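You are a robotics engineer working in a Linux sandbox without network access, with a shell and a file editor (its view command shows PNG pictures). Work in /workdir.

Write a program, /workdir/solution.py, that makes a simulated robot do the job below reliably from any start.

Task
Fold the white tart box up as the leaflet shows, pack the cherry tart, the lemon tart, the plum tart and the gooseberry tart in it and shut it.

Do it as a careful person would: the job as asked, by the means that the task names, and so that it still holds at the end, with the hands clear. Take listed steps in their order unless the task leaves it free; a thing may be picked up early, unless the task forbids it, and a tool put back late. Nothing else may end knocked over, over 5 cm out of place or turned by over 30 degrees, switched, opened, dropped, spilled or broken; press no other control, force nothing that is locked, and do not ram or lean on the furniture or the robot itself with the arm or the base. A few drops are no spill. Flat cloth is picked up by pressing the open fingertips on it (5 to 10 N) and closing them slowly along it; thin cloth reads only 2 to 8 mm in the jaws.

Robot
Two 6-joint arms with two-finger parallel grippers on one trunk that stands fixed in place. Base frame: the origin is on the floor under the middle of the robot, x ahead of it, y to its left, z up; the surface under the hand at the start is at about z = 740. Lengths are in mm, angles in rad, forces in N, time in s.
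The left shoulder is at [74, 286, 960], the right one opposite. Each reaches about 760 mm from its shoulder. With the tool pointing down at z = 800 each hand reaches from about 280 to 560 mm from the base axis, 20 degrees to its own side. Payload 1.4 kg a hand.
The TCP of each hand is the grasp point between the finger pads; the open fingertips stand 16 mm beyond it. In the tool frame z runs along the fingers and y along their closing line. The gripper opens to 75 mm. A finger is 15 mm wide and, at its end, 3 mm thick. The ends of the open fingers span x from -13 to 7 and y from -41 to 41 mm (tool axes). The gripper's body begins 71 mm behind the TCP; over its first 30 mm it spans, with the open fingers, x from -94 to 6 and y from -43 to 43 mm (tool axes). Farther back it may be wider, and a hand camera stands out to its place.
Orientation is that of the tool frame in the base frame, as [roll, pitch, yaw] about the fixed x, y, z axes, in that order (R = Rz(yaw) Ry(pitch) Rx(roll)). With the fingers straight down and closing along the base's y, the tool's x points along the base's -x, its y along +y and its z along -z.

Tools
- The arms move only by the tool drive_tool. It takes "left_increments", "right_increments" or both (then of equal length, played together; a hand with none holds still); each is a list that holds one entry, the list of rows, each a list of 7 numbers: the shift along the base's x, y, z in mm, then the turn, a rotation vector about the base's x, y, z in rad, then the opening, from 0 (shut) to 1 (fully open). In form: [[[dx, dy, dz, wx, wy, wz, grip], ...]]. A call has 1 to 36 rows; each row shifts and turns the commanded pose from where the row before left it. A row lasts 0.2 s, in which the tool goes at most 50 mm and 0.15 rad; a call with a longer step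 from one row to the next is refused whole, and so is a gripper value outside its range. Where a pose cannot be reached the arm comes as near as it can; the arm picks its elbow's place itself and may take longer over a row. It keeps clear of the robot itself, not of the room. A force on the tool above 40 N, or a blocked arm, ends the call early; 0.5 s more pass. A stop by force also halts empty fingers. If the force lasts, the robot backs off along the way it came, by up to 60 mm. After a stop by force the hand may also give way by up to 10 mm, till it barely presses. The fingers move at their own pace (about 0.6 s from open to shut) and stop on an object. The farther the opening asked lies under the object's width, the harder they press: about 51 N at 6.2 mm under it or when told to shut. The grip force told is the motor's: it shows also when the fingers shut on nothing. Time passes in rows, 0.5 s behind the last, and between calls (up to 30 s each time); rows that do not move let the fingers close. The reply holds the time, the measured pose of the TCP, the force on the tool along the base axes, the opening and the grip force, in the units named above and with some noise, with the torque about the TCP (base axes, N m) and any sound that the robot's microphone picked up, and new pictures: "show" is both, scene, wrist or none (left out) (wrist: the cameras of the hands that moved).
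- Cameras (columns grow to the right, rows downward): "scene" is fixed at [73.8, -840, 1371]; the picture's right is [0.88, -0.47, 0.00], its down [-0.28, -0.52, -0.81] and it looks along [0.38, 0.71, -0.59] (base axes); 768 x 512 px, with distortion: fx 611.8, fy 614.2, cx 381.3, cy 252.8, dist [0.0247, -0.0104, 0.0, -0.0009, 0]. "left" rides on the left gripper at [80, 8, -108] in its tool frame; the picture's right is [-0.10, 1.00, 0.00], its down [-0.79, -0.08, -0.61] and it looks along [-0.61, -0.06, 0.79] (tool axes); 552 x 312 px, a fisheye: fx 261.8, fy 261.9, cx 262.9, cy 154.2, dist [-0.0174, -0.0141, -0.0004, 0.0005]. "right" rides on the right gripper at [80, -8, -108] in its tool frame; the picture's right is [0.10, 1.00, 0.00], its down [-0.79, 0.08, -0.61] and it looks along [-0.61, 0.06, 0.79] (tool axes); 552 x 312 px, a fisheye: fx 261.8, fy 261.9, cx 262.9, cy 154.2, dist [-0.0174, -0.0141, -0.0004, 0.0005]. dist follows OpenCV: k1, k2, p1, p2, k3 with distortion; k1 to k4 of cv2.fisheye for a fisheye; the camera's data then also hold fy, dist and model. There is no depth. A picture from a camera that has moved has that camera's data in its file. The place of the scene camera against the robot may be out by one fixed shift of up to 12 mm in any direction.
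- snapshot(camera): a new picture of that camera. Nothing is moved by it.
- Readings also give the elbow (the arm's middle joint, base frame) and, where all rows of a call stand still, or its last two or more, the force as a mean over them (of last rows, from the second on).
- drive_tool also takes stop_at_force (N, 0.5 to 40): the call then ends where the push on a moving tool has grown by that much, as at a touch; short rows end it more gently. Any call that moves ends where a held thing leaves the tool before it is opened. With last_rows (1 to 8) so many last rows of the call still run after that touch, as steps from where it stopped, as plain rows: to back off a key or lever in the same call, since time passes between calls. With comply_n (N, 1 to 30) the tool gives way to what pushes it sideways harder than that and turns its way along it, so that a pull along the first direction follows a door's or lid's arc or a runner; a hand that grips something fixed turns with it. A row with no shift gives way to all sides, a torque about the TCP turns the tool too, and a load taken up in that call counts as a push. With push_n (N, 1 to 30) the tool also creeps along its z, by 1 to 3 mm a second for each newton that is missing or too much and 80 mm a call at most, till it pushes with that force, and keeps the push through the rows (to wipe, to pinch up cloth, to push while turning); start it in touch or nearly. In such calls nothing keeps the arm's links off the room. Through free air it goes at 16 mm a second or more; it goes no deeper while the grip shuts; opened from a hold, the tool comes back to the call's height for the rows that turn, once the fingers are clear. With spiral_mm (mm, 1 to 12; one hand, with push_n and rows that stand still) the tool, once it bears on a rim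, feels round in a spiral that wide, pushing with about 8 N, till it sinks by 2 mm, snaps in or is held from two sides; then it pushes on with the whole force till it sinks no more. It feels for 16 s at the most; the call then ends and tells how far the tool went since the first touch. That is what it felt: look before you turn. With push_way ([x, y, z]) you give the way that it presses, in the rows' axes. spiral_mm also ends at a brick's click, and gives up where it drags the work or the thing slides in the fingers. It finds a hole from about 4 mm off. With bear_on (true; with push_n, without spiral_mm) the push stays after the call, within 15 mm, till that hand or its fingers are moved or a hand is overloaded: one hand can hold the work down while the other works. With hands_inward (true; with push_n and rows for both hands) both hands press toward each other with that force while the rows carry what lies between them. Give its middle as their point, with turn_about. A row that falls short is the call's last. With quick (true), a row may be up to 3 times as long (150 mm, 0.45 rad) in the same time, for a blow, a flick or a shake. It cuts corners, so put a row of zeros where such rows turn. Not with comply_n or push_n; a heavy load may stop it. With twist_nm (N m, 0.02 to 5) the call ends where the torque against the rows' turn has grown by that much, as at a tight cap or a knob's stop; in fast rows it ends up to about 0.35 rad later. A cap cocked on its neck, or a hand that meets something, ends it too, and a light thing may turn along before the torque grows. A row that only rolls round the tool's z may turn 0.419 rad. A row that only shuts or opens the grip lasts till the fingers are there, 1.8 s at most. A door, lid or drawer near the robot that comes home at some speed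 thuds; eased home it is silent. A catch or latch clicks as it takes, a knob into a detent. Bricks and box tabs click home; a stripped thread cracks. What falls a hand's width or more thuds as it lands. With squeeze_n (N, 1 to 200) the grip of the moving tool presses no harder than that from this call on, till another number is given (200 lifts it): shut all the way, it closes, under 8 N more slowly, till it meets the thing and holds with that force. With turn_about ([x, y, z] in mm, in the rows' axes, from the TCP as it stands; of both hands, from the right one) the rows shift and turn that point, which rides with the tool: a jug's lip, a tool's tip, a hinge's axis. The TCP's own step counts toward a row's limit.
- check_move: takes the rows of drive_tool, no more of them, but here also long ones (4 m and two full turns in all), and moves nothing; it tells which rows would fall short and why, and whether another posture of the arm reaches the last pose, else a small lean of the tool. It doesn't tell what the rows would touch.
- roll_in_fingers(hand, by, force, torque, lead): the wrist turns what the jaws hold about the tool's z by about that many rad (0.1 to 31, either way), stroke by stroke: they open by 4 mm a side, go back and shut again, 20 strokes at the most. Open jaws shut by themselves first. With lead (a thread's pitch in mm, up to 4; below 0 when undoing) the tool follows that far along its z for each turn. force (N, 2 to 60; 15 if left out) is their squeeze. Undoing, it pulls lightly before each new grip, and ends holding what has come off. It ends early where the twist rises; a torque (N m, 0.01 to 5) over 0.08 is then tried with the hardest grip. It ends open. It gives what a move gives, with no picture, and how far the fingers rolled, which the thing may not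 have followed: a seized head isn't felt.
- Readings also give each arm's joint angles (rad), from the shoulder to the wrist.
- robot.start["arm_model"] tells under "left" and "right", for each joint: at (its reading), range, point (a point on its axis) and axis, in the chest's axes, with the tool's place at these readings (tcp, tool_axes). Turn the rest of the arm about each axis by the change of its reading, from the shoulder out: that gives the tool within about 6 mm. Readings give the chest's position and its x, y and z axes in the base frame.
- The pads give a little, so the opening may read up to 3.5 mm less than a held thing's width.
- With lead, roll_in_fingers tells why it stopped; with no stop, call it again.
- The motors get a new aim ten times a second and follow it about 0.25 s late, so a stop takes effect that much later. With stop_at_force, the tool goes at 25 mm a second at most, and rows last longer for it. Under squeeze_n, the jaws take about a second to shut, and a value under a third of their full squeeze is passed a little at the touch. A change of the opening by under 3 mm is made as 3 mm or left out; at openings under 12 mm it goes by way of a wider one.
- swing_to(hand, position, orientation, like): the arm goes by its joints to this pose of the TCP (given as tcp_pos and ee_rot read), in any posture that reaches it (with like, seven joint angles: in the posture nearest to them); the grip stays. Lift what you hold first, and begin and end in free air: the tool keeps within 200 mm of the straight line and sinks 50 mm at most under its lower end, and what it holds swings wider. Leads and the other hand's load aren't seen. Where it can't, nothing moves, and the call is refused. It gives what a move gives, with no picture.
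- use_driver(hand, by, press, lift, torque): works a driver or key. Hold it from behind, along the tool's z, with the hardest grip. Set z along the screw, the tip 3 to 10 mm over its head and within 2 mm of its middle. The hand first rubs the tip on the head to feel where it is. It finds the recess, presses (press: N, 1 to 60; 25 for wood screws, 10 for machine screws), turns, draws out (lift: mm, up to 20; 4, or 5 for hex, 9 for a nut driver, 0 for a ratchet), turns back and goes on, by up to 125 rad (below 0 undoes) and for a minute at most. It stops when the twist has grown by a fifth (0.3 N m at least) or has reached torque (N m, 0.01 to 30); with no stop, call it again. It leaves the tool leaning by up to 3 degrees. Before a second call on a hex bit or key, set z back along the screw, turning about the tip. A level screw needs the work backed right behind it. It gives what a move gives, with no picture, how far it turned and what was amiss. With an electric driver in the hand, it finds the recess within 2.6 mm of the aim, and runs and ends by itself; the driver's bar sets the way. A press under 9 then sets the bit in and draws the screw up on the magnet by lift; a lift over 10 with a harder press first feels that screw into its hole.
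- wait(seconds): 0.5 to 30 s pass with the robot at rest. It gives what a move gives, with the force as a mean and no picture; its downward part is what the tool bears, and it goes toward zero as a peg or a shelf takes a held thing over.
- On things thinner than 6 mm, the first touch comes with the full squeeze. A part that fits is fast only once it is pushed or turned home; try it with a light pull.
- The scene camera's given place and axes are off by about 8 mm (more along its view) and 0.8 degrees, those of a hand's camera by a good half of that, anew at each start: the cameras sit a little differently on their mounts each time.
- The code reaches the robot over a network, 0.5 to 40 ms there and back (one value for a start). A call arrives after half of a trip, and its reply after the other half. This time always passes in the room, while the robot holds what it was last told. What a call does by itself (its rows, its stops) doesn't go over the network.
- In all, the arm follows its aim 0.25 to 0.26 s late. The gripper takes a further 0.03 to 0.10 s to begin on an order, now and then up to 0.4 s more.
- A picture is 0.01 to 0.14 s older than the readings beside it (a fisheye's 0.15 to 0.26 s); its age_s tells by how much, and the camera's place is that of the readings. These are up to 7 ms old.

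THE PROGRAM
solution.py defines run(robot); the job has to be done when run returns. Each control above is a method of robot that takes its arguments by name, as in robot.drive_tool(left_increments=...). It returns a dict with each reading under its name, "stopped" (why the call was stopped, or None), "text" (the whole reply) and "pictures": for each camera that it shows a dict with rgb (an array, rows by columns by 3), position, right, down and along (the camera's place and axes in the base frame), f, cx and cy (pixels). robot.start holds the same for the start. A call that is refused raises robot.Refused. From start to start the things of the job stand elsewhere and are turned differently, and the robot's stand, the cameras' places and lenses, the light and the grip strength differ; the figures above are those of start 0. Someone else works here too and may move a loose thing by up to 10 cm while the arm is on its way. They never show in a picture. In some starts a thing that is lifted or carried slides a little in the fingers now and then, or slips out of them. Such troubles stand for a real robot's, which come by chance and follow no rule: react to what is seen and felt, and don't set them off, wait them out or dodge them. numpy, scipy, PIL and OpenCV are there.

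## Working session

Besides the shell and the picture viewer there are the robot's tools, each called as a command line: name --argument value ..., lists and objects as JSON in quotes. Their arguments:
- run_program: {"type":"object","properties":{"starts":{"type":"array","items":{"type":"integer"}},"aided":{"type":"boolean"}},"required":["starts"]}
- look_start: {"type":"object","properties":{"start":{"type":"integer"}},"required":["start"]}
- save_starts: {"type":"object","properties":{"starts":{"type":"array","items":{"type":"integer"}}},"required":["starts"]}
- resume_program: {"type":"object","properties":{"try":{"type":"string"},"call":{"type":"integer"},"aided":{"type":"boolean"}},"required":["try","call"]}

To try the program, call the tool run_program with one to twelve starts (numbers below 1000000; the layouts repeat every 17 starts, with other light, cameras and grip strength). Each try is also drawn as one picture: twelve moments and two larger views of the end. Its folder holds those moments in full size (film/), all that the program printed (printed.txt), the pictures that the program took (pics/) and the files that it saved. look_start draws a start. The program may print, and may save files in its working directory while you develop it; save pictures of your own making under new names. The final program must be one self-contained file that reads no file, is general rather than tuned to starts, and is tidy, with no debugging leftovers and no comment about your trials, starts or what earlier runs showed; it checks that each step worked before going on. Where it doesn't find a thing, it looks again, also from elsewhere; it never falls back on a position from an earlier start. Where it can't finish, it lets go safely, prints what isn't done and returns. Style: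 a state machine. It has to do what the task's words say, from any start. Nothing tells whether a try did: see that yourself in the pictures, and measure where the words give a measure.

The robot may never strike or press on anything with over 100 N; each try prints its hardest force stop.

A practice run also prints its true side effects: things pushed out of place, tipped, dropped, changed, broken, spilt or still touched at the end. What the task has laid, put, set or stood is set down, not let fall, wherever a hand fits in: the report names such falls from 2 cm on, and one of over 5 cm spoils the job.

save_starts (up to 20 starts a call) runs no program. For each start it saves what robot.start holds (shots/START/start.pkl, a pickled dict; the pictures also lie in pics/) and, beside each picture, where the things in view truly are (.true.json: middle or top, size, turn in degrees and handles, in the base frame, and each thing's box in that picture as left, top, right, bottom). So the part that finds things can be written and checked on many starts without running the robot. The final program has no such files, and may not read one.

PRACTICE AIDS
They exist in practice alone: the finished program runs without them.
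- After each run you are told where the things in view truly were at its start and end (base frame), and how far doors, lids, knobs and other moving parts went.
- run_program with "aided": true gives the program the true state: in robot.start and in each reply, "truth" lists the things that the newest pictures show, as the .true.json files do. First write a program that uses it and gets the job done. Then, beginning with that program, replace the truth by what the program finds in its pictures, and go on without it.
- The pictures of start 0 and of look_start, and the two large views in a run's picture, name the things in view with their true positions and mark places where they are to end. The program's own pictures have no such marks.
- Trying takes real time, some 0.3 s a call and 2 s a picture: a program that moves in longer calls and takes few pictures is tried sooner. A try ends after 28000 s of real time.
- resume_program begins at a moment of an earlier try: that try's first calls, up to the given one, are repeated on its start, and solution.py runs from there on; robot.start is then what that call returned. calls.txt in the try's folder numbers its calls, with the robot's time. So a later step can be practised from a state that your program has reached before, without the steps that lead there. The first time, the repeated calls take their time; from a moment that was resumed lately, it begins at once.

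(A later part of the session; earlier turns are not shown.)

View /workdir/runs/120_start222/film.png

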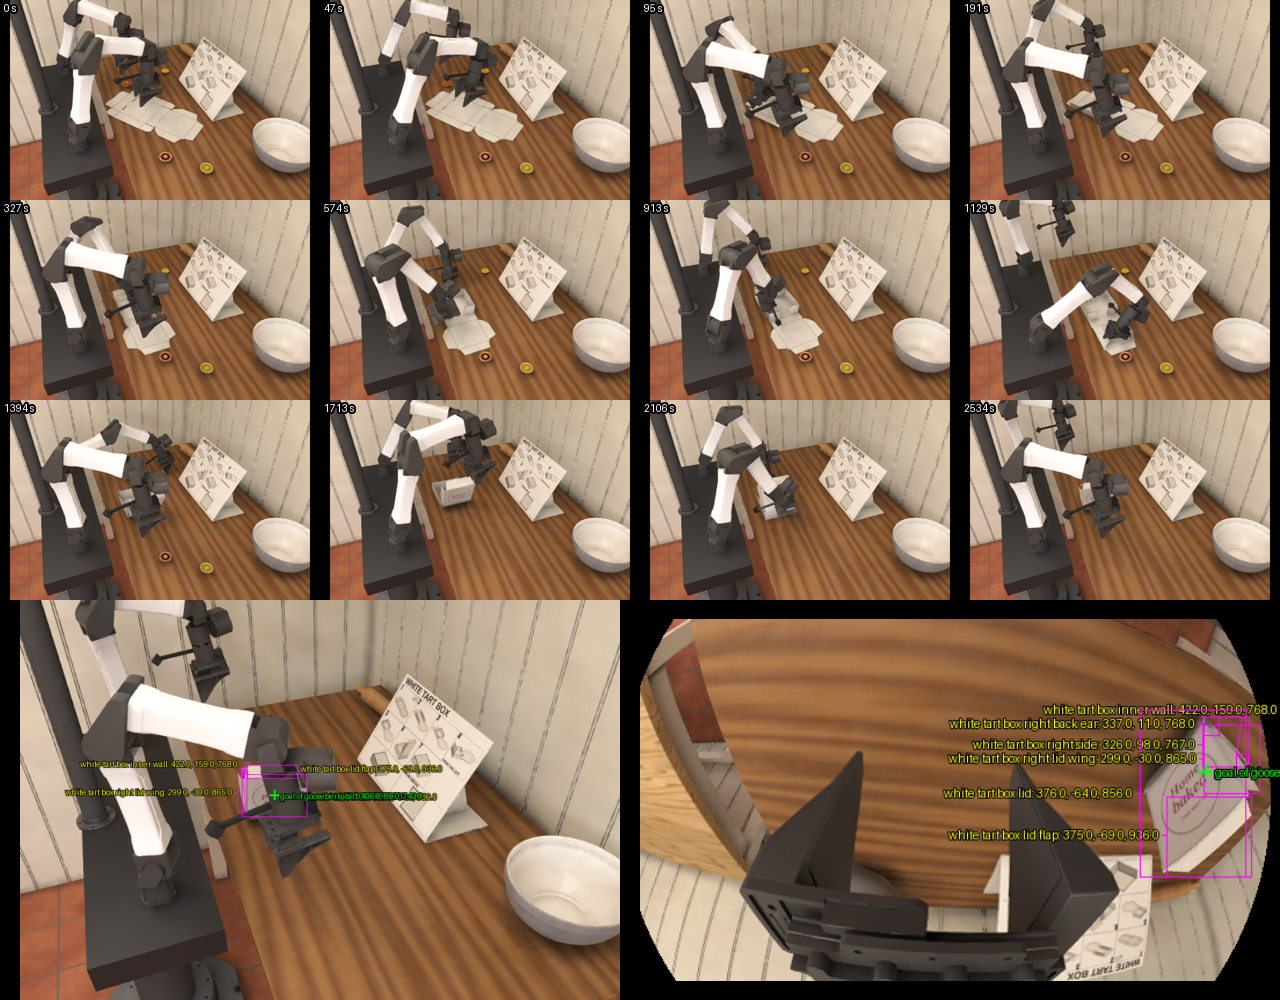

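```bash
cd /workdir/w; grep -v "head pan" ../runs/120_start227/log.txt | awk '/fold the far wing/{f=1} f' | grep -v "spot_tart\|grip \[" | cut -c1-170 | head -112
```

```text
#558 t1277 fold the far wing
    room 19 far wing(right,-232,0,5,38)
    #565 r q0.86 (368 -4 y7) d(+6 +3 +0.3) in=91/99!
#573 t1309 fold the far wing
    #575 r q0.85 (368 -4 y7) d(+4 +4 +0.6) FW=3/3
    #582 >> stopped in row 19 (right hand): the arm was blocked (hand on something outside); the commanded pose is now the measured one 
#587 t1330 fold the far wing
    #589 r q0.83 (367 -2 y6) d(+4 +3 +1.3) FW=17/20
    #594 >> stopped in row 22 (right hand): the arm was blocked; the commanded pose is now the measured one 
#599 t1350 fold the far wing
    #601 r q0.78 (359 0 y5) d(+5 +3 +1.4) FW=34/36
#610 t1394 fold the far wing
    #612 r q0.65 (359 1 y5) d(+6 +1 +0.8) in=91/99! FBE=90/88 FW=88/85
#612 t1395 fold the near wing
    room 26 near wing(right,-232,180,5,38)
    #616 r q0.75 (359 1 y5) d(+7 +4 +0.8) in=91/99!
#622 t1420 fold the near wing
    #624 r q0.78 (358 1 y5) d(+6 +4 +0.6) in=91/99!
#632 t1438 fold the near wing
    #634 r q0.78 (357 1 y5) d(+9 +5 +0.1) in=91/99! NW=16/19
#639 t1453 fold the near wing
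    #641 r q0.82 (357 1 y5) d(+6 +5 +0.4) in=91/99! NW=36/39
#648 t1495 fold the near wing
    #650 r q0.85 (357 1 y5) d(+8 +5 +0.2) NW=82/82
#657 t1536 fold the near wing
    #659 r q0.85 (357 1 y5) d(+8 +6 +0.3)
#659 t1536 fold the flap
    room 30 flap(right,-40,0,5,38)
    #663 r q0.86 (357 1 y5) d(+6 +5 +0.5) ri=88/81
#671 t1560 fold the flap
    #673 r q0.87 (356 -1 y5) d(+4 +6 +0.9) ri=88/81! fl=13/15
#681 t1577 fold the flap
    #683 r q0.86 (357 3 y5) d(+2 +6 +0.9) ri=88/80! fl=34/36
#691 t1594 fold the flap
    #693 r q0.89 (357 4 y5) d(+4 +5 +0.6) ri=88/80! fl=46/46 NBE=90/89
#693 t1594 crease the back wall
    room 21 (left,20,-35,5,-28,15) (near wing,right,-232,5,47,66)
    #700 l q0.75 (357 4 y5) d(+5 +5 +0.4) ri=88/81 in=92/99! FW=?/88
    #710 r q0.66 (357 4 y5) d(+5 +5 +0.5) ri=88/81 in=92/99!
    #721 r q0.69 (357 4 y5) d(+6 +3 +0.8) ri=88/81 in=92/99! ba=?/25
#721 t1653 raise the lid
    room 8 (left,45,-70,5,-28,15) (right,5)
    #728 l FAIL0.50 (357 4 y5) d(+6 +3 +0.8) ri=88/81 in=92/99!
    #728 l FAIL0.50 (357 4 y5) d(-4 +2 +0.8) ri=88/81 in=92/99!
    UPSET in look < team_up < __enter__ < raise_lid
#730 t1666 find the carton again
    #735 l q0.71 (357 4 y5) d(+8 +8 +0.4) ri=88/81 in=92/98
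    #735 r q0.82 (357 4 y5) d(+6 +6 +0.5) ri=88/80! in=92/98
#738 t1679 raise the lid
    room 8 (left,45,-70,5,-28,15) (right,5)
    #742 l q0.48 (357 4 y5) d(+7 +6 +0.4) ri=88/80! in=92/98
    #752 >>  the left forearm leant on something, up to 7 N
    #754 >>  the left forearm leant on something, up to 5 N
    #762 l q0.65/0.66/0.67/0.66 (356 8 y5) d(+6 +6 +0.1) ri=88/80! in=92/98 ba=43/47 li=?/6
    #762 count_packed  c(342 312)d(-8 +6) l(478 322)d(-4 +8) g(440 -395)d(+6 +5) p(390 -508)d(+12 +7)
#762 t1747 pack the tarts
    room 20 (lemon,left,3,5,75) (lemon,left,-130,5,64)
    #777 >> stopped in row 5 (left hand): the held thing left the tool; the commanded pose is now the measured one 
    carry (144 295 49) (90 150 49) (73 113 96) (33 26 96)
    #781 l q0.67 (356 8 y5) d(+7 +6 +0.5) ri=88/80! in=92/98
    #797 l q0.66 (356 8 y5) d(+7 +6 +0.4) ri=88/80! in=92/99!
    #797 count_packed  c(342 312)d(-8 +6) g(440 -395)d(+6 +5) p(390 -508)d(+12 +7) L(394 43)d(+6 +6)in(34 26 z12)
#797 t1792 pack the tarts
    room 20 (gooseberry,right,-14,5,75) (gooseberry,right,-25,5,64)
    #815 >> stopped in row 6 (right hand): the held thing left the tool; the commanded pose is now the measured one 
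    carry (44 -411 86) (175 -250 86) (166 -25 86) (106 -9 96) (-33 26 96)
    #820 r q0.65 (356 8 y5) d(+7 +7 +0.5) ri=88/80! in=92/98
    #839 l q0.64 (356 8 y5) d(+7 +7 +0.5) ri=88/80! in=92/99!
    #839 count_packed  c(342 312)d(-8 +6) p(390 -508)d(+12 +7) L(395 43)d(+7 +6)in(34 26 z12) G(330 36)d(+7 +4)in(-31 27 z12)
#839 t1872 pack the tarts
    room 18 (plum,right,-32,5,75) (plum,right,51,5,64)
    #857 >> stopped in row 9 (right hand): the held thing left the tool; the commanded pose is now the measured one 
    carry (-23 -527 86) (175 -250 86) (175 -90 86) (112 -75 119) (-36 -41 143)
    #862 r q0.75 (356 8 y5) d(+7 +7 +0.6) ri=88/80! li=11/10
    #881 l q0.63 (356 8 y5) d(+7 +6 +0.6) ri=88/80! in=92/100!
    #881 count_packed  c(342 312)d(-8 +6) L(394 43)d(+6 +6)in(34 26 z12) P(333 -27)d(+7 +5)in(-34 -37 z12) G(330 37)d(+7 +5)in(-31 27 z12)
#881 t1953 pack the tarts
    room 19 (cherry,left,-22,18,75) (cherry,left,-39,18,64)
    #896 >> stopped in row 8 (left hand): the held thing left the tool; the commanded pose is now the measured one 
    #897 >> stopped in row 3 (left hand): the held thing left the tool; the commanded pose is now the measured one 
    carry (14 299 49) (0 150 49) (0 150 96) (33 -38 96)
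    UPSET in check_grip < set_down < move_tart < pack
#910 t1996 find the tarts
    #914 l q0.60 (356 8 y5) d(+7 +7 +0.6) ri=88/81! in=92/100!
    #914 count_packed  L(394 43)d(+6 +6)in(34 26 z12) P(334 -27)d(+8 +5)in(-34 -37 z12) G(330 37)d(+7 +5)in(-31 27 z12)
    #922 find_tarts  c(342 315)d(-2 +8) L(394 43)d(+6 +6)in(34 26 z12) P(334 -27)d(+8 +5)in(-34 -37 z12) G(330 37)d(+7 +5)in(-31 27 z12)
#922 t2011 pack the tarts
    room 19 (cherry,left,-22,18,75) (cherry,left,-39,18,64)
    carry (11 299 49) (0 150 49) (0 150 96) (33 -38 96)
    #935 l q0.71 (356 8 y5) d(+7 +6 +0.6) ri=88/81! in=92/100!
    #951 l q0.62 (357 8 y5) d(+6 +6 +0.7) ri=88/81! in=92/100!
    #951 count_packed  C(405 -24)d(+7 +6)in(37 -42 z12) L(395 43)d(+7 +6)in(33 26 z12) P(333 -27)d(+6 +4)in(-33 -36 z12) G(330 37)d(+6 +5)in(-31 27 z12)
#951 t2047 shut the lid
    #958 r q0.80/0.75/0.75 (357 8 y5) d(+6 +7 +0.7) ri=88/80! ba=43/94! li=11/83! fl=47/78!
    #965 l q0.69/0.69/0.67 (357 8 y5) d(+6 +6 +0.7) ri=88/81 in=92/100! ba=43/90! li=?/89 fl=47/96!
#965 t2073 shut the lid
    #972 r q0.78/0.46/0.76 (357 8 y5) d(+6 +6 +0.7) ri=88/80! ba=43/42 li=11/12 fl=52/51
    room 29 (left,90,-35,0) (right,20)
    room 40 (left,5)
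    #979 l q0.57 (357 8 y5) d(+6 +6 +0.7) ri=88/80! in=92/100!
#1014 t2145 shut the lid
    #1021 r FAIL0.41/0.17/0.19 (340 99 y5) d(+23 -85 +0.7) ri=88/80! in=92/100! li=20/12! fl=62/51!
    #1021 r q0.69/0.34/0.42 (340 99 y5) d(+7 -12 -2.2) ri=88/78! in=92/99! ba=?/46 li=20/18 fl=62/81!
    UPSET in look < shut < advance
#1023 t2160 bring the carton within reach
    room 18 (far side,right,-15,0,30)
    #1027 r FAIL0.18 (327 114 y10) d(+20 -27 -7.2) ri=88/78! in=92/99! ba=31/46! li=25/18 fl=61/81!
    #1027 r FAIL0.56 (327 114 y10) d(+20 -17 -3.2) ri=88/78! in=92/99! ba=31/46! li=25/18 fl=61/81!
    UPSET in look < carry_carton < move_carton < advance
#1029 t2170 find the carton again
    #1034 l q0.56 (327 114 y10) d(+3 +9 -1.8) ri=88/78! in=92/99! li=18/19 fl=61/100!
    #1034 r FAIL0.49 (327 114 y10) d(+3 +9 -1.8) ri=88/78! in=92/99! fl=61/100!
```

```bash
cd /workdir/w; cat src/d_plan.py
```

```text
# ---------------------------------------------------------------- ways of working the card

SIDES = ('far side', 'near side')
EARS = ('far back ear', 'far front ear', 'near back ear', 'near front ear')
WINGS = ('far wing', 'near wing')
BEND_TO = {'side': 149, 'rim': 161, 'wing': 157, 'flap': 114}
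# To catch an edge, the outer finger comes off the table bit by bit while the jaws close: share of the dip, and mm.
CATCH = ((1, 4), (0.95, 4), (0.9, 4), (0.8, 8), (0.65, 8), (0.5, 12), (0.35, 12), (0.2, 15.5), (0.05, 15.5), (-0.1, 19),
         (-0.25, 19))


def rest_angle(bent):
    """Where a crease comes to rest after it has been bent this far."""
    return max(0.0, 0.55 * bent - 5)


def fold_steps(length, inside, start, most, end):
    """Fold angle, roll and opening while the outer finger turns a panel over, the inner one standing `inside`."""
    height, roll, stuck, steps = length * sin(start), 0.0, True, []
    for angle in np.arange(start, end, 2.0):
        edge = vec(inside + length * cos(angle), length * sin(angle))
        on_face = np.degrees(np.arctan2(27 * sin(angle) + 1.5, inside + 27 * cos(angle)))
        if angle - roll < 90:
            stuck = stuck and np.hypot(*edge) > height + 5 and angle - roll <= 60
            if stuck:
                wanted = np.degrees(np.arctan2(edge[1], edge[0]) - np.arcsin(height / np.hypot(*edge)))
                if wanted > most and angle - roll < 50:
                    break
                stuck = wanted <= most
                roll = min(wanted, most)
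            else:
                roll = min(most, max(roll, min(roll + 1.5, on_face)))
            width = edge @ vec(cos(roll), sin(roll))
        else:
            roll = min(roll + 1.5, most, on_face)
            width = inside * sin(angle) / sin(angle - roll)
            if inside * sin(roll) / sin(angle - roll) < 14 or edge @ vec(cos(roll), sin(roll)) < 4:
                break
        steps.append((angle, roll, width + 1.5 * sin(min(angle, 90))))
    return steps


def reach_and_bend(box, name):
    """How far a panel reaches from its crease and how far it is bent; the rim counts with the inner wall."""
    names = ['rim', 'inner'] if name == 'rim' else [name]
    return sum(PANELS[n].length for n in names) - 3 * (name == 'rim'), sum(box[n] for n in names)


class Bite:
    """One hand across a crease: the inner finger pins the card down, the outer one turns the panel over."""

    def __init__(self, box, name, hand, along, flip, pitch, most):
        self.name, self.hand, self.variant = name, hand, (hand, along, flip, pitch, most)
        panel, (length, start) = PANELS[name], reach_and_bend(box, name)
        self.touched = [p.name for p in FOLDS if panel.index in p.chain] + [n for n in PANELS if 'ear' in n and name == 'rim']
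        start = np.clip(start, 0, 80)
        flat, self.attempt = start < 7, (name, hand, along, flip, pitch, start // 7)
        out, axis = box.R @ panel.out, box.R @ panel.axis
        crease = box.at(panel.hinge * np.abs(panel.out) + along * np.abs(panel.axis) + Z * CARD)
        R = box.R @ ori(flip + 90 * abs(panel.out[0]), pitch)
        corner = 7 if pitch > 0 else -10
        if flat:
            R = turn(Z, 10 * np.sign(corner * np.cross(out, R[:, 0])[2])) @ R
        sense = np.sign(out @ R[:, 1])
        inside = min(OPEN - 4 - length * cos(start), length + 9)
        end = BEND_TO[name.split()[-1]]
        steps = fold_steps(length, inside, start, min(most, 24) if flat and name != 'rim' else most, end)
        self.reached = steps[-1][0]
        pinning, self.squeeze, lead = (25, 20, min(19, inside - 4)) if flat else (19, 10, 8) if start < 50 else (14, 14, 3)

        def way(roll, width, asked, press=0.0, lift=0.0, share=1.0, aside=0.0):
            pin = Way(crease - (inside + 1.5 - aside) * out + lift * Z, turn(axis, roll) @ R, asked,
                      -press * Z - press * np.clip(0.22 - roll / 120, 0, 0.22) * out,
                      vec(corner, -sense * (width / 2 + 1.5), 16))
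            return by_point(pin, pin.point * (1, 2 * share - 1, 1))

        dip, aside = -4.0 if flat else -1.0, 10 * sin(start)
        self.hover = way(0, OPEN, OPEN, lift=max(45, length * sin(start) + 20), aside=aside)
        self.near = way(dip, OPEN, OPEN, lift=11, aside=aside)
        self.land = [way(dip, OPEN, OPEN, lift=5), way(dip, OPEN, OPEN, 5, share=0.6),
                     way(dip, OPEN, OPEN, pinning, share=0.85)]
        asked, marks = OPEN, steps[:1]
        for step in steps:
            if abs(step[1] - marks[-1][1]) > 3.5 or marks[-1][2] - step[2] > 3.5 or step is steps[-1]:
                marks.append(step)
        self.work = [way(dip * part, steps[0][2], steps[0][2] - min(less, lead), pinning, share=0.85)
                     for part, less in (CATCH if flat else CATCH[:7:3])]
        for angle, roll, width in marks:
            wanted = width - np.interp(angle - roll, (25, 80), (lead, 1))
            if wanted < asked - 3:
                asked = wanted
            self.work.append(way(roll, width, asked, pinning))
        self.axis, self.out, self.crease, self.sense, self.corner = axis, out, crease, sense, corner
        if inside > length + 4 and end > 160:
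            self.reached, grip = 180, inside - 29
            self.work += [way(12, grip + 1, grip, 12, share=0.6), way(6, grip, grip, 16, share=0.3),
                          way(2, grip, grip, 18, share=0.15), way(1, grip, grip, 18, share=0.15)]
            marks = [(0, 17, 64), (0, 23, grip + 14), (0, 23, grip + 4), (0, 16, grip - 4), (0, 6, grip - 8)]
        else:
            marks = marks[::-3][::-1]
        self.leave = [way(roll, min(OPEN, width + 8), min(OPEN, width + 8), 12) for _, roll, width in marks[::-1]]
        self.leave += [way(0, OPEN, OPEN, 8), way(0, OPEN, OPEN, lift=5), way(0, OPEN, OPEN, lift=15, aside=aside),
                       way(0, OPEN, OPEN, lift=72, aside=aside)]

    def ways(self):
        return [self.hover, self.near, self.land[-1]] + self.work[::-3] + self.leave[::2]


def bites(box, names):
    along = {'side': (0, -30, 30, -60, 60), 'wing': (-232, -208, -258), 'flap': (0, -40, 40), 'rim': (0, -10, 10)}
    pitches = lambda name: (-5, 5) if reach_and_bend(box, name)[1] < 7 else (-5, 5, -20, 20)
    for most in (38, 33, 29, 22):
        yield [Bite(box, name, *variant, most) for name in names
               for variant in itertools.product(HANDS, along[name.split()[-1]], (0, 180), pitches(name))]


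class Hold:
    """Shut fingers press the carton down."""
    touched, panel = (), None

    def __init__(self, box, hand, v, yaw, pitch, roll, force=12):
        self.hand, self.variant = hand, (hand, v, yaw, pitch, roll, force)
        R = box.R @ turn(X, roll) @ ori(yaw, pitch)
        way = lambda lift, press=0: Way(box.at(0, v, CARD + lift), R, 0, -press * Z, vec(7 if pitch > 0 else -3, 0, 16))
        self.hover, self.near = way(75), way(10)
        self.take, self.leave = [way(0, 4), way(0, force)], [way(0), self.near, self.hover]

    def ways(self):
        return [self.hover, self.take[-1]]


def holds(box, hand, places, force=12):
    side = 1 if hand == 'left' else -1
    return [Hold(box, hand, v, side * yaw, pitch, -side * roll, force)
            for v, yaw, pitch, roll in itertools.product(places, (-70, -35, 0, 35), (5, 20), (0, 15, 28))]


class Drag(Hold):
    """Shut fingers press lightly on the flat blank and slide it along."""
    touched = tuple(PANELS)

    def __init__(self, box, shift, *variant):
        super().__init__(box, *variant)
        down = self.take[-1]
        pull = 0.4 * np.linalg.norm(down.force) * unit(shift)
        self.work = [down._replace(at=down.at + k * shift, force=down.force + pull) for k in np.linspace(0, 1, 7)[1:]]
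        self.leave = [way._replace(at=way.at + shift) for way in self.leave]

    def ways(self):
        return super().ways() + self.work[1::2] + self.leave[-1:]


def drags(box, shift):
    for v in (-50, 0, 50, -150):
        yield [Drag(box, shift, hand, v, yaw, pitch, 0, 7)
               for hand, yaw, pitch in itertools.product(HANDS, (-35, 0, 35), (5, 20, 35))]


class Carry:
    """The jaws take a side wall by its upper edge and slide the whole carton to another place."""

    def __init__(self, box, goal, name, hand, along, flip, pitch):
        self.hand, self.variant = hand, (name, hand, along, flip, pitch)
        side = PANELS[name]
        self.touched, self.panel = tuple(PANELS), name

        def way(share, opening, out=0.0, stand=max(box[name], 80)):
            twin = box.moved(share * (goal - box.origin), -share * box.yaw)
            at, R = twin.placed(name, (114 + out) * side.out + along * Y, {name: stand})
            return Way(at, R @ turn(side.axis, -90) @ ori(90 + flip, pitch), opening, point=np.zeros(3))

        self.hover, self.near = way(0, OPEN, 70, box[name]), way(0, 30, 0, box[name])
        self.take = [self.near._replace(opening=0)] * 6
        self.work = [way(share, 0) for share in np.linspace(0, 1, 5)]
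        self.leave = [way(1, 30)] * 3 + [way(1, 30, 45), way(1, OPEN, 70)]

    def ways(self):
        return [self.hover, self.near] + self.work + self.leave[-1:]


def handles(box):
    return [name for name in SIDES if box[name] > 45]


def carries(box, goal):
    for places in ((15,), (-15, 45)):
        yield [Carry(box, goal, *variant)
               for variant in itertools.product(handles(box), HANDS, places, (0, 180), (-15, 0, 15, 30))]


class Brace:
    """The jaws take a side wall, stand it upright and press the carton down by it."""

    def __init__(self, box, name, hand, along, pitch):
        self.hand, self.variant = hand, (name, hand, along, pitch)
        side = PANELS[name]
        self.touched, self.panel = (name,), name

        def way(stand, opening, out=0.0, press=0.0):
            at, R = box.placed(name, (110 + out) * side.out + along * Y, {name: stand})
            return Way(at, R @ turn(side.axis, -90) @ ori(90, pitch), opening, -press * Z, np.zeros(3))

        self.hover, self.near = way(box[name], OPEN, 70), way(box[name], 30)
        self.take = [self.near._replace(opening=0)] * 6 + [way(88, 0, 0, 4), way(92, 0, 0, 15)]
        self.ease = way(88, 0, 0, 15)
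        self.leave = [way(85, 0)] + [way(85, 30)] * 3 + [way(85, 30, 45), way(85, OPEN, 70)]

    def ways(self):
        return [self.hover, self.near, self.take[-1], self.leave[-1]]


def braces(box, names, hand):
    return [Brace(box, name, hand, along, pitch) for name in names for along in (-15, -30) for pitch in (42, 50)]


class EarTwist:
    """The jaws take an ear by its upper edge and turn it about its crease."""

    def __init__(self, box, name, hand, flip, lean, upright, ahead):
        self.name, self.hand, self.variant = name, hand, (hand, flip, lean, upright, ahead)
        ear = PANELS[name]
        side = FOLDS[ear.parent - 1]
        self.touched, self.panel = (name, side.name), name
        down = -cos(lean) * side.out - sin(lean) * ear.out
        axes = np.array([np.cross(flip * Z, down), flip * Z, down]).T

        def way(angle, opening, lift=0.0, lead=0.0, stand=upright):
            at = box.placed(name, 132 * side.out + ear.hinge * Y + 33 * ear.out, {name: angle, side.name: stand})[0]
            R = box.placed(name, ear.hinge, {name: angle + lead, side.name: stand})[1] @ axes
            return Way(at + lift * Z, R, opening, point=vec(-4, 0, 0))

        first, stand = np.clip(box[name], 0, 90), box[side.name]
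        self.hover, self.near = (way(first, OPEN, 60, ahead, stand), way(first, 36, 0, ahead, stand))
        self.take = [way(first + ahead / 2, 0, 0, ahead / 2, stand)] * 6
        self.work = [way(angle, 0) for angle in np.linspace(first + ahead + 8, 152, 14)]
        self.leave = [way(angle, 0) for angle in (135, 120, 105, 90)] + [way(88, 30)] * 3 + [way(88, 30, 40),
                                                                                        way(88, OPEN, 60)]

    def ways(self):
        return [self.hover, self.near] + self.work[::-3] + self.leave[-1:]


def ear_twists(box, name):
    for ahead in (0, 18, 32):
        yield [EarTwist(box, name, *variant, ahead)
               for variant in itertools.product(HANDS, (1, -1), (0, 14, -14, 26), (78, 87))]


class Lift:
    """The jaws take a panel that stands up, and by it raise the wall that it hangs on."""

    def __init__(self, box, wall, name, hand, along, pitch, pivot, high):
        self.hand, self.variant = hand, (name, hand, along, pitch, pivot, high)
        self.touched, self.panel = [p.name for p in FOLDS if INDEX[wall] in p.chain], name
        panel, first, bent = PANELS[name], box[wall], box[name]
        least, weight = (42, 4.5) if wall == 'front' else (85, 1.8)

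        def way(raised, bent, opening, out=0.0, pull=0.0):
            spot = along * np.abs(panel.axis) + panel.hinge * np.abs(panel.out) + (panel.length - 20 + out) * panel.out
            at, R = box.placed(name, spot, {wall: raised, name: bent})
            normal = box.placed(wall, spot, {wall: raised})[1][:, 2]
            R = R @ turn(panel.axis, -90) @ ori(90 * abs(panel.out[0]), pitch + pivot * raised / high)
            return Way(at, R, opening, pull * normal, np.zeros(3))

        self.rest, last = rest_angle(high), min(bent, 1.45 * least + 5)
        self.hover, self.near = way(first, bent, OPEN, 65), way(first, bent, 34)
        self.take = [way(first, bent, 0)] * 6
        self.work = [way(first + (high - first) * k, bent + (least - bent) * k, 0, pull=weight * min(1, 3 * k))
                     for k in np.linspace(0, 1, 8)[1:]]
        self.leave = [way(raised, (last + least) / 2, 0) for raised in ((high + self.rest) / 2, self.rest - 5)]
        self.leave += [way(self.rest - 5, last, opening, out) for opening, out in [(34, 0)] * 3 + [(34, 45), (OPEN, 65)]]

    def ways(self):
        return [self.hover, self.near] + self.work[::-3] + self.leave[-1:]


def lifts(box, wall):
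    if wall == 'front':
        yield [Lift(box, wall, 'inner', 'left', u, pitch, 0, 62) for u in (0, -14, 14) for pitch in (5, 18, -10)]
    else:
        for high in (80, 66, 54):
            yield [Lift(box, wall, name, 'right', -232, pitch, end - pitch, high)
                   for name in ('near wing', 'far wing') for pitch in (5, 20) for end in (35, 52)]


class WallRoll:
    """One finger pushes the front wall upright, the other rolls the inner wall over the ears.

    The jaws then hold both walls together while the palm presses the tabs down into their slots.
    """
    touched = ('front', 'rim', 'inner', 'near front ear', 'far front ear', 'near side', 'far side')

    def __init__(self, box, hand, u, pitch):
        self.hand, self.variant = hand, (hand, u, pitch)
        crease = PANELS['front'].hinge[1]

        def way(inward, z, opening, lean, push=(0, 0), pitch=pitch):
            tip = vec(7 if pitch > 0 else -10, -(opening / 2 + 1.5), 16)
            return Way(box.at(u, crease - inward, z), box.R @ turn(X, -lean) @ ori(0, pitch), opening,
                       box.R @ vec(0, -push[0], push[1]), tip)

        def behind(front, lean, push):
            return way(46.5 * cos(lean) - 48 * cos(front) - 2, 46.5 * sin(lean) + 48 * sin(front), 45, lean, push)

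        front, tilt = box['front'], box['front'] + box['rim'] + box['inner'] - 90
        over = lambda a, off=42: way(off * sin(a) - 58 * cos(front), off * cos(a) + 1.5 + 58 * sin(front), 45, 42)
        self.hover, self.near = over(tilt - 14, 95)._replace(opening=OPEN), over(tilt - 22)
        self.stand = [over(a) for a in np.linspace(tilt, 45, 3)]
        self.stand += [behind(a, np.interp(a, (60, 88), (42, 33)), np.interp(a, (front, 65), (0, 4.5)) * vec(sin(a), cos(a)))
                       for a in np.linspace(front + 8, 88, 5)]
        self.stand += [way(39, 58, 43, 18, (3.5, -5))]
        self.roll = [way(38, 49, 41, 12, (3, -10)), way(33, 40, 35, 10, (2, -14)), way(27, 32, 28, 6, (1, -14)),
                     way(18, 26, 19, 2, (0, -8))]
        self.pinch = [way(9.5, 24, 9.5, 0, (0, -4))._replace(opening=0)] * 8
        tilted = by_point(way(9.5, 30, 9.5, 0, pitch=-28)._replace(opening=0), PALM)
        press = lambda force, opening: Way(tilted.at * (1, 1, 0) + (TABLE + 55) * Z, tilted.R, opening, -force * Z, PALM)
        self.tilt = [tilted, press(10, 0), press(21, 0)]
        self.press = 3 * [press(*step) for step in ((27, 0), (28, 9.6), (30, 13), (30, 0), (6, 0))]
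        self.leave = [tilted._replace(opening=opening) for opening in (13, 30, 30)]
        self.leave += [way(20, 72, 31, 0, pitch=-15), way(42, 110, OPEN, 0)]
        if tilt > 42:
            low = behind(front - 14, 42, (0, 0))
            self.near, self.stand[:3] = low._replace(at=low.at - 25 * low.R[:, 2]), [low]
            self.hover = low._replace(at=low.at - 60 * low.R[:, 2] + 25 * Z, opening=OPEN)
        if front > 80:
            self.hover, self.near, self.stand, self.roll = self.leave[-1], self.leave[-2], [], []

    def ways(self):
        return [self.hover, self.near] + self.stand[::2] + self.roll[::2] + self.pinch[:1] + self.press[2:3] + self.leave[-2:]


def wall_rolls(box):
    yield [WallRoll(box, 'left', -50, pitch) for pitch in (-5, 5, -15)]


class Stop:
    """Two fingertips stand against the front wall, so that the carton cannot slide away."""
    touched = ('front', 'rim', 'inner', 'near front ear', 'far front ear')

    def __init__(self, box, hand, yaw, pitch, roll):
        self.hand, self.variant = hand, (hand, yaw, pitch, roll)
        R = box.R @ turn(Y, roll) @ ori(yaw, pitch)
        way = lambda v, z: Way(box.at(0, v, z), R, 50, point=vec(7 if pitch < 0 else -13, 0, 16))
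        self.hover, self.near, self.press = way(118, 95)._replace(opening=OPEN), way(104, 38), way(90, 38)
        self.leave = [self.near, way(150, 60), way(160, 130)]

    def ways(self):
        return [self.hover, self.press, self.leave[-1]]


def stops(box, hand):
    return [Stop(box, hand, yaw, pitch, roll) for yaw, pitch in ((90, -25), (90, -35), (90, -15)) for roll in (0, -8)]


class LidPush:
    """A fingertip pushes the lid from behind: first to stand the back wall up, later to bring the lid over.

    For that the jaws are open, and the rear finger ends against the back wall.
    """
    touched = ('back', 'lid', 'flap', 'near wing', 'far wing')

    def __init__(self, box, shutting, hand, pitch):
        self.hand, self.variant = hand, (hand, pitch)
        opening = OPEN * shutting

        def way(back, lid, along, lean, off=0.0, push=0.0):
            at, R = box.placed('lid', vec(0, -135.8 - along, -1.5 - off), {'back': back, 'lid': lid})
            return Way(at, box.R @ turn(X, lean) @ ori(0, pitch), opening, push * R[:, 2], vec(0, opening / 2 + 2, 16))

        back, lid = box['back'], box['lid']
        if shutting:
            self.hover, self.near = way(back, lid, 175, 40, 45), way(back, lid, 100, 45, 25)
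            self.work = [way(back + (90 - back) * k, max(lid, 28 * k), 90 - 36 * k, 45 - 3 * k, 8 - 8 * k, 2 * k)
                         for k in np.linspace(0, 1, 5)]
            self.work += [way(*step, 0, 2.5) for step in ((90, 42, 55, 42), (90, 52, 60, 40), (89, 59, 63, 39))
                          if step[1] > lid]
            self.home = way(88, 65, 67, 39.5, 0, 2)
            self.leave = [self.home._replace(at=self.home.at + box.R @ vec(0, -25, up), force=0 * Z) for up in (15, 90)]
        else:
            self.near = way(back, lid, 178, 35, 25)
            self.hover = self.near._replace(at=self.near.at + box.R @ vec(0, -15, 70))
            self.work = [way(back + 4, lid, 152, 35, 14)] + [
                way(a, lid + 15 * k, 150 - 35 * k, 35, 14 - 14 * k, 1.5)
                for a, k in zip(np.linspace(back + 14, 88, 5), np.linspace(0, 1, 5))]
            self.home = way(91, 34, 85, 30, 0, 3)
            self.leave = [way(90, 25, 100, 33), way(70, 20, 125, 38), way(42, 15, 150, 42, 10), way(42, 15, 200, 35, 30)]

    def ways(self):
        return [self.hover, self.near] + self.work[::2] + [self.home, self.leave[-1]]


def lid_pushes(box, shutting):
    yield [LidPush(box, shutting, 'right', pitch) for pitch in (5, 20, -10)]


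class Tuck:
    """One finger brings the lid down while the other bends the flap in behind the front wall."""
    touched = tuple(PANELS)

    def __init__(self, box, hand, pitch):
        self.hand, self.variant = hand, (hand, pitch)
        flap = min(box['flap'], 85)

        def way(lid, flap, lever, down=0.0, inward=0.0, off=0.0):
            folds = {'back': 88, 'lid': lid, 'flap': flap}
            upper = box.placed('lid', vec(0, -271, -1.5 - off), folds)[0]
            lower = box.placed('flap', vec(0, -298.8 - lever, -1.5 - off), folds)[0]
            _, v, z = (upper - lower) @ box.R
            R = box.R @ turn(X, -np.degrees(np.arctan2(z, -v))) @ ori(0, pitch)
            return Way((upper + lower) / 2, R, min(np.hypot(v, z), OPEN), box.R @ vec(0, -inward, -down),
                       vec(7 if pitch > 0 else -10, 0, 16))

        self.near = way(62, flap, 44, off=10)._replace(opening=OPEN)
        self.hover = self.near._replace(at=self.near.at + box.R @ vec(0, 10, 30))
        self.work = [way(68, flap + 3, 37, 1), way(69, (flap + 110) / 2, 33, 1.5, 1.5), way(70, 110, 28, 1.5, 3.5),
                     way(76, 108, 26, 2, 3.5), way(80, 102, 25, 3, 3)]
        self.work.append(way(85, 96, 16, 2, 1))
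        last = way(83, 92, 18, off=3)
        self.leave = [last._replace(at=last.at + box.R @ vec(0, v, z)) for v, z in ((0, 0), (6, 12), (20, 60))]

    def ways(self):
        return [self.hover] + self.work[::2] + self.leave[-1:]


def tucks(box):
    yield [Tuck(box, 'left', pitch) for pitch in (5, 18, -10)]


class LidPress:
    """Shut fingertips press the lid home."""
    touched = tuple(PANELS)

    def __init__(self, box, hand, yaw, pitch):
        self.hand, self.variant = hand, (hand, yaw, pitch)
        way = lambda z, press=0: Way(box.at(0, 55, z), box.R @ ori(yaw, pitch), 0, -press * Z, vec(7, 0, 16))
        self.hover, self.near = way(150)._replace(opening=OPEN), way(90)
        self.work = [way(72, 3), way(62, 4), way(55, 4)]
        self.leave = [way(56), way(75), way(110), self.hover]

    def ways(self):
        return [self.hover, self.work[-1]]


def lid_presses(box):
    yield [LidPress(box, 'left', yaw, pitch) for yaw in (0, -35) for pitch in (5, 20)]


GRIP, PAD = vec(-3, 0, 0), vec(-3, 0, 8)
SLOTS = [vec(u, v, CARD) for v in (-38, 26) for u in (33, -33)]


class Grasp:
    """The jaws stand on both sides of a tart's rim, to take it or to set it down.

    A hand that points back at the robot comes and goes along its fingers, which keeps it off the robot's stand.
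    """
    touched = ()

    def __init__(self, foot, name, hand, yaw, pitch, opening, grip=GRIP):
        self.foot, self.tart, self.hand, self.variant = foot, name, hand, (name, hand, yaw, pitch, opening)
        R = ori(yaw, pitch)
        rise = Z if pitch > -20 else R[:, 2] / R[2, 2]
        way = lambda up, back=0: Way(foot + TART_HEIGHT * Z + up * rise - back * R[:, 2], R, opening, point=grip)
        boxed = opening < OPEN
        self.hover, self.near, self.down = way(50 + 20 * boxed, 50), way(36 + 37 * boxed), way(0)

    def ways(self):
        return [self.hover, self.near, blend(self.near, self.down, 0.7), self.down]


class Flip(Grasp):
    """A tart that lies face down is turned onto its edge, from where it tips onto its base under the hand."""

    def __init__(self, foot, name, hand, yaw, pitch, opening):
        super().__init__(foot, name, hand, yaw, pitch, opening, PAD + 6.5 * Z @ ori(yaw, pitch))
        way = lambda pitch, up: Way(foot + up * Z, ori(yaw, pitch), 66, point=PAD)
        self.tip, self.on_edge, self.leave = [way(pitch, 42), way(5, 42), way(54, 42)], way(54, 26), way(54, 80)
        self.landing = foot - 42 * turn(Z, yaw) @ X

    def ways(self):
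        return super().ways() + self.tip + [self.on_edge, self.leave]


class Route:
    """A hand that holds a tart goes straight from corner to corner."""
    touched = ()

    def __init__(self, hand, corners):
        self.hand, self.corners = hand, corners
        self.legs = [(a, b, between(a, b, 20, 0.15)) for a, b in itertools.pairwise(corners)]
        self.length = sum(count for _, _, count in self.legs)

    def line(self):
        return np.vstack([np.linspace(a.at, b.at, count + 1) for a, b, count in self.legs])

    def ways(self):
        return [blend(a, b, k / count)._replace(opening=OPEN) for a, b, count in self.legs for k in range(count + 1)]


def grasps(foot, name, arm, pitch, opening, headings=(0, -25, 25, -50, 50, -90, 90)):
    """Grasps whose heading is told from the line between the arm's root and the tart."""
    x, y, _ = foot - arm.root
    return [Grasp(foot, name, arm.name, np.degrees(np.arctan2(y, x)) + heading, pitch, opening) for heading in headings]


def boxed_grasps(box, foot, name, arm, pitch):
    return [Grasp(foot, name, arm.name, box.yaw + yaw + more, pitch, 64) for yaw in (45, -45, 135, -135)
            for more in (0, -15, 15)]


def flips(foot, name):
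    return [Flip(foot, name, hand, yaw, -35, OPEN) for hand in HANDS for yaw in range(-130, 131, 20)]
```

```bash
cd /workdir/w; export OMP_NUM_THREADS=1 OPENBLAS_NUM_THREADS=1; cat x11.py; python x11.py 120s227 979 1014 back lid "near wing" "far wing" "near side" "far side" | cut -c1-200; python x11.py 120s222 801 836 back lid "near wing" "far wing" "near side" "far side" | cut -c1-200
```

```text
from harness import *
a=sys.argv[1:]; last=None
for n,name,k,r in calls(a[0].replace('s','_start')):
    if int(a[1])<=n<=int(a[2]) and 't' in r:
        T={t['name'].replace('white tart box','').strip() or 'box':t for t in r.get('truth') or []}; T={SH.get(k_,k_):t for k_,t in T.items()}
        b=T.get('box'); f=lambda v:','.join('%.0f'%x for x in v)
        hs=[h for h in HANDS if h+'_increments' in k]
        st=(b and '%s y%.0f%s'%(f(b['centre'][:2]),b['yaw']%360-180,' t%d'%b['tilt'] if b['tilt'] else ''),' '.join('%s=%.0f'%(AB[x],T[x]['now']) if x in AB else '%s%s'%(x[0],f(T[x]['centre'])) for x in [y.replace('_',' ') for y in a[3:]] if x in T))
        print(n,*['%s%d %s w%.0f F%s'%(h[0],len(k[h+'_increments'][0]),f(r[h+'_tcp_pos']),r[h+'_opening'],f(r[h+'_force'])) for h in hs] or [name],*(st if st!=last else ()),r.get('heard') or '',(r.get('stopped') or '')[11:60]); last=st
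980 l3 346,124,788 w50 F0,0,1 357,10 y5 ba=43 NS=89 FS=89  
981 l1 347,110,787 w50 F-2,1,0  
982 l1 350,110,787 w50 F-1,-0,1 357,8 y5 ba=42 NS=89 FS=89  
983 l1 348,111,787 w50 F-2,-1,-0  
984 r1 273,-400,977 w75 F1,-0,0  
985 r12 377,-293,874 w75 F1,-0,0 357,8 y5 li=11 NW=82 FW=88 NS=89 FS=89  
986 r2 376,-293,873 w75 F-0,-1,0  
987 r18 364,-119,830 w75 F0,-1,0 357,8 y5 ba=82 li=15 NW=82 FW=88  
988 r4 361,-94,816 w75 F-0,-2,2 358,10 y4 ba=90 li=29 NW=82 FW=88  
989 r2 361,-84,810 w75 F-1,-3,3 358,11 y4 ba=90 li=40 NW=82 FW=88  
990 r2 365,-77,811 w75 F-2,-6,6 362,19 y5 ba=90 li=40 NW=81 FW=88  
991 r2 366,-75,811 w75 F-2,-9,7 363,20 y5 ba=91 li=40 NW=81 FW=88  
992 r1 366,-74,811 w75 F-2,-8,8 363,21 y5 ba=91 li=40 NW=81 FW=88  
993 r1 368,-71,811 w75 F-1,-10,9 364,24 y6 ba=91 li=40 NW=80 FW=88  
994 r1 368,-71,811 w75 F-2,-10,8  
995 r1 368,-71,811 w75 F-1,-10,8  
996 r1 371,-66,811 w75 F-0,-12,8 367,29 y6 ba=91 li=40 NW=79 FW=88  
997 r1 371,-65,811 w75 F-1,-12,10  
998 r1 371,-65,811 w75 F-1,-12,10  
999 l8 343,181,881 w50 F-1,-0,-1 362,47 y4 ba=91 li=40 NW=79 FW=88  
1000 l18 357,144,918 w75 F-0,5,-1 353,54 y10 ba=91 li=31 NW=79 FW=88 NS=89 FS=89  
1001 l2 358,85,922 w75 F-1,1,-1 341,92 y6 ba=69 li=22 NW=79 FW=88 NS=89 FS=89  
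1002 l2 359,71,890 w75 F-0,-1,1 340,101 y5 ba=64 li=20 NW=79 FW=88 NS=89 FS=89  
1003 l1 356,67,888 w75 F2,-0,-0  
1004 l1 356,70,886 w75 F0,1,-0  
1005 l1 355,70,887 w75 F-1,0,-0  
1006 l5 356,75,860 w59 F1,-1,1 r5 361,-58,799 w75 F-0,-1,-1 340,101 y5 ba=63 li=20 NW=79 FW=88 NS=89 FS=89  
1007 l3 357,68,854 w48 F0,-0,-1 r3 361,-59,799 w75 F0,0,0 340,101 y5 ba=62 li=20 NW=79 FW=88 NS=89 FS=89  
1008 l2 358,59,854 w35 F1,-0,-0 r2 360,-56,800 w75 F-0,1,0 340,101 y5 ba=64 li=20 NW=79 FW=88 NS=89 FS=89  
1009 l3 356,65,837 w35 F1,0,0 r3 360,-56,800 w75 F1,-1,0  
1010 l2 353,71,823 w35 F-0,0,1 r2 361,-56,800 w75 F-0,-0,0  
1011 l2 354,76,814 w32 F-2,1,-1 r2 362,-58,799 w75 F-0,-1,-0 340,101 y5 ba=63 li=20 FW=88 NS=89 FS=89  
1012 r8 360,-86,890 w75 F-1,-1,-1 340,101 y5 ba=57 li=20 NW=79 FW=88 NS=89 FS=89  
1013 l8 353,98,884 w39 F0,-1,0 340,101 y5 li=21 NW=79 FW=88 NS=89 FS=89  
1014 l4 353,98,988 w39 F-2,-1,-1 r4 363,-86,975 w75 F-1,0,-2 340,101 y5 ba=45 li=20 NW=79 FW=88 FS=89  
802 l3 393,146,800 w50 F1,0,1 397,31 y2 ba=44 NS=89 FS=89  
803 l1 392,131,798 w50 F-1,0,1  
804 l1 394,131,796 w50 F1,-0,-0  
805 l1 392,130,798 w50 F-0,1,-1  
806 r1 288,-403,980 w75 F0,0,0  
807 r12 404,-262,887 w75 F-0,-0,1 397,31 y2 li=14 NW=84 NS=89 FS=89  
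808 r2 404,-261,887 w75 F-0,0,0  
809 r18 398,-94,840 w75 F0,-1,0 397,31 y2 ba=80 li=19 NW=84  
810 r4 398,-67,825 w75 F-2,-2,0 398,31 y2 ba=90 li=30 NW=84  
811 r2 397,-58,820 w75 F-2,-3,3 398,31 y2 ba=90 li=40 NW=84  
812 r2 400,-51,820 w74 F-2,-7,6 402,37 y2 ba=91 li=41 NW=84  
813 r2 400,-50,820 w74 F-1,-7,7 402,39 y3 ba=91 li=41 NW=84  
814 r1 400,-49,820 w74 F-1,-8,8  
815 r1 403,-44,820 w74 F-2,-10,9 404,44 y3 ba=91 li=41 NW=84  
816 r1 403,-44,820 w74 F-2,-9,9 404,45 y3 ba=91 li=41 NW=84  
817 r1 403,-44,820 w74 F-2,-10,9  
818 r1 406,-39,820 w74 F-1,-10,9 407,49 y4 ba=91 li=40 NW=84  
819 r1 406,-39,820 w74 F-2,-10,9  
820 r1 406,-39,820 w74 F-2,-12,9  
821 l8 390,202,888 w50 F1,0,-0 403,63 y2 ba=91 li=40 NW=84 FW=75  
822 l17 404,164,918 w74 F-0,4,-1 398,68 y5 ba=91 li=36 NW=84 FW=75 NS=89 FS=89  
823 l2 402,109,922 w74 F-1,1,0 389,93 y4 ba=82 li=20 NW=84 FW=75 NS=89 FS=89  
824 l2 399,92,898 w74 F1,1,2 386,99 y3 ba=78 li=22 NW=84 FW=75 FS=89  
825 l1 396,80,886 w74 F0,0,0 384,123 y2 ba=62 li=17 NW=84 FW=75 NS=89 FS=89  
826 l1 398,82,886 w74 F1,-1,0 384,126 y2 ba=60 li=18 NW=84 FW=75 NS=89 FS=89  
827 l1 397,85,887 w74 F1,-0,-1  
828 l5 395,92,858 w60 F1,-1,0 r5 396,-33,806 w75 F0,-1,-1  
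829 l3 396,87,850 w50 F2,-1,1 r3 397,-33,806 w75 F-0,-0,-0  
830 l3 396,78,852 w34 F1,0,1 r3 396,-30,808 w75 F-1,-1,0 384,126 y2 ba=62 li=19 NW=84 FW=75 NS=89 FS=89  
831 l3 394,85,836 w34 F0,0,1 r3 396,-29,808 w75 F-0,-0,0  
832 l2 391,90,823 w34 F-0,-0,0 r2 396,-29,809 w75 F-0,1,-0  
833 l2 394,97,813 w32 F-2,0,1 r2 398,-32,808 w75 F0,0,-1 384,126 y2 ba=61 li=19 FW=75 NS=89 FS=89  
834 r7 399,-61,900 w75 F0,-1,-1 384,126 y2 ba=56 li=20 FW=75 NS=89 FS=89  
835 l8 394,118,883 w38 F0,0,0 384,126 y2 li=20 NW=84 FW=75 NS=89 FS=89  
836 l4 395,118,984 w38 F-1,0,-1 r4 400,-61,982 w75 F-1,-0,-1 384,126 y2 li=19 NW=84 FW=75 NS=89 FS=89  
```

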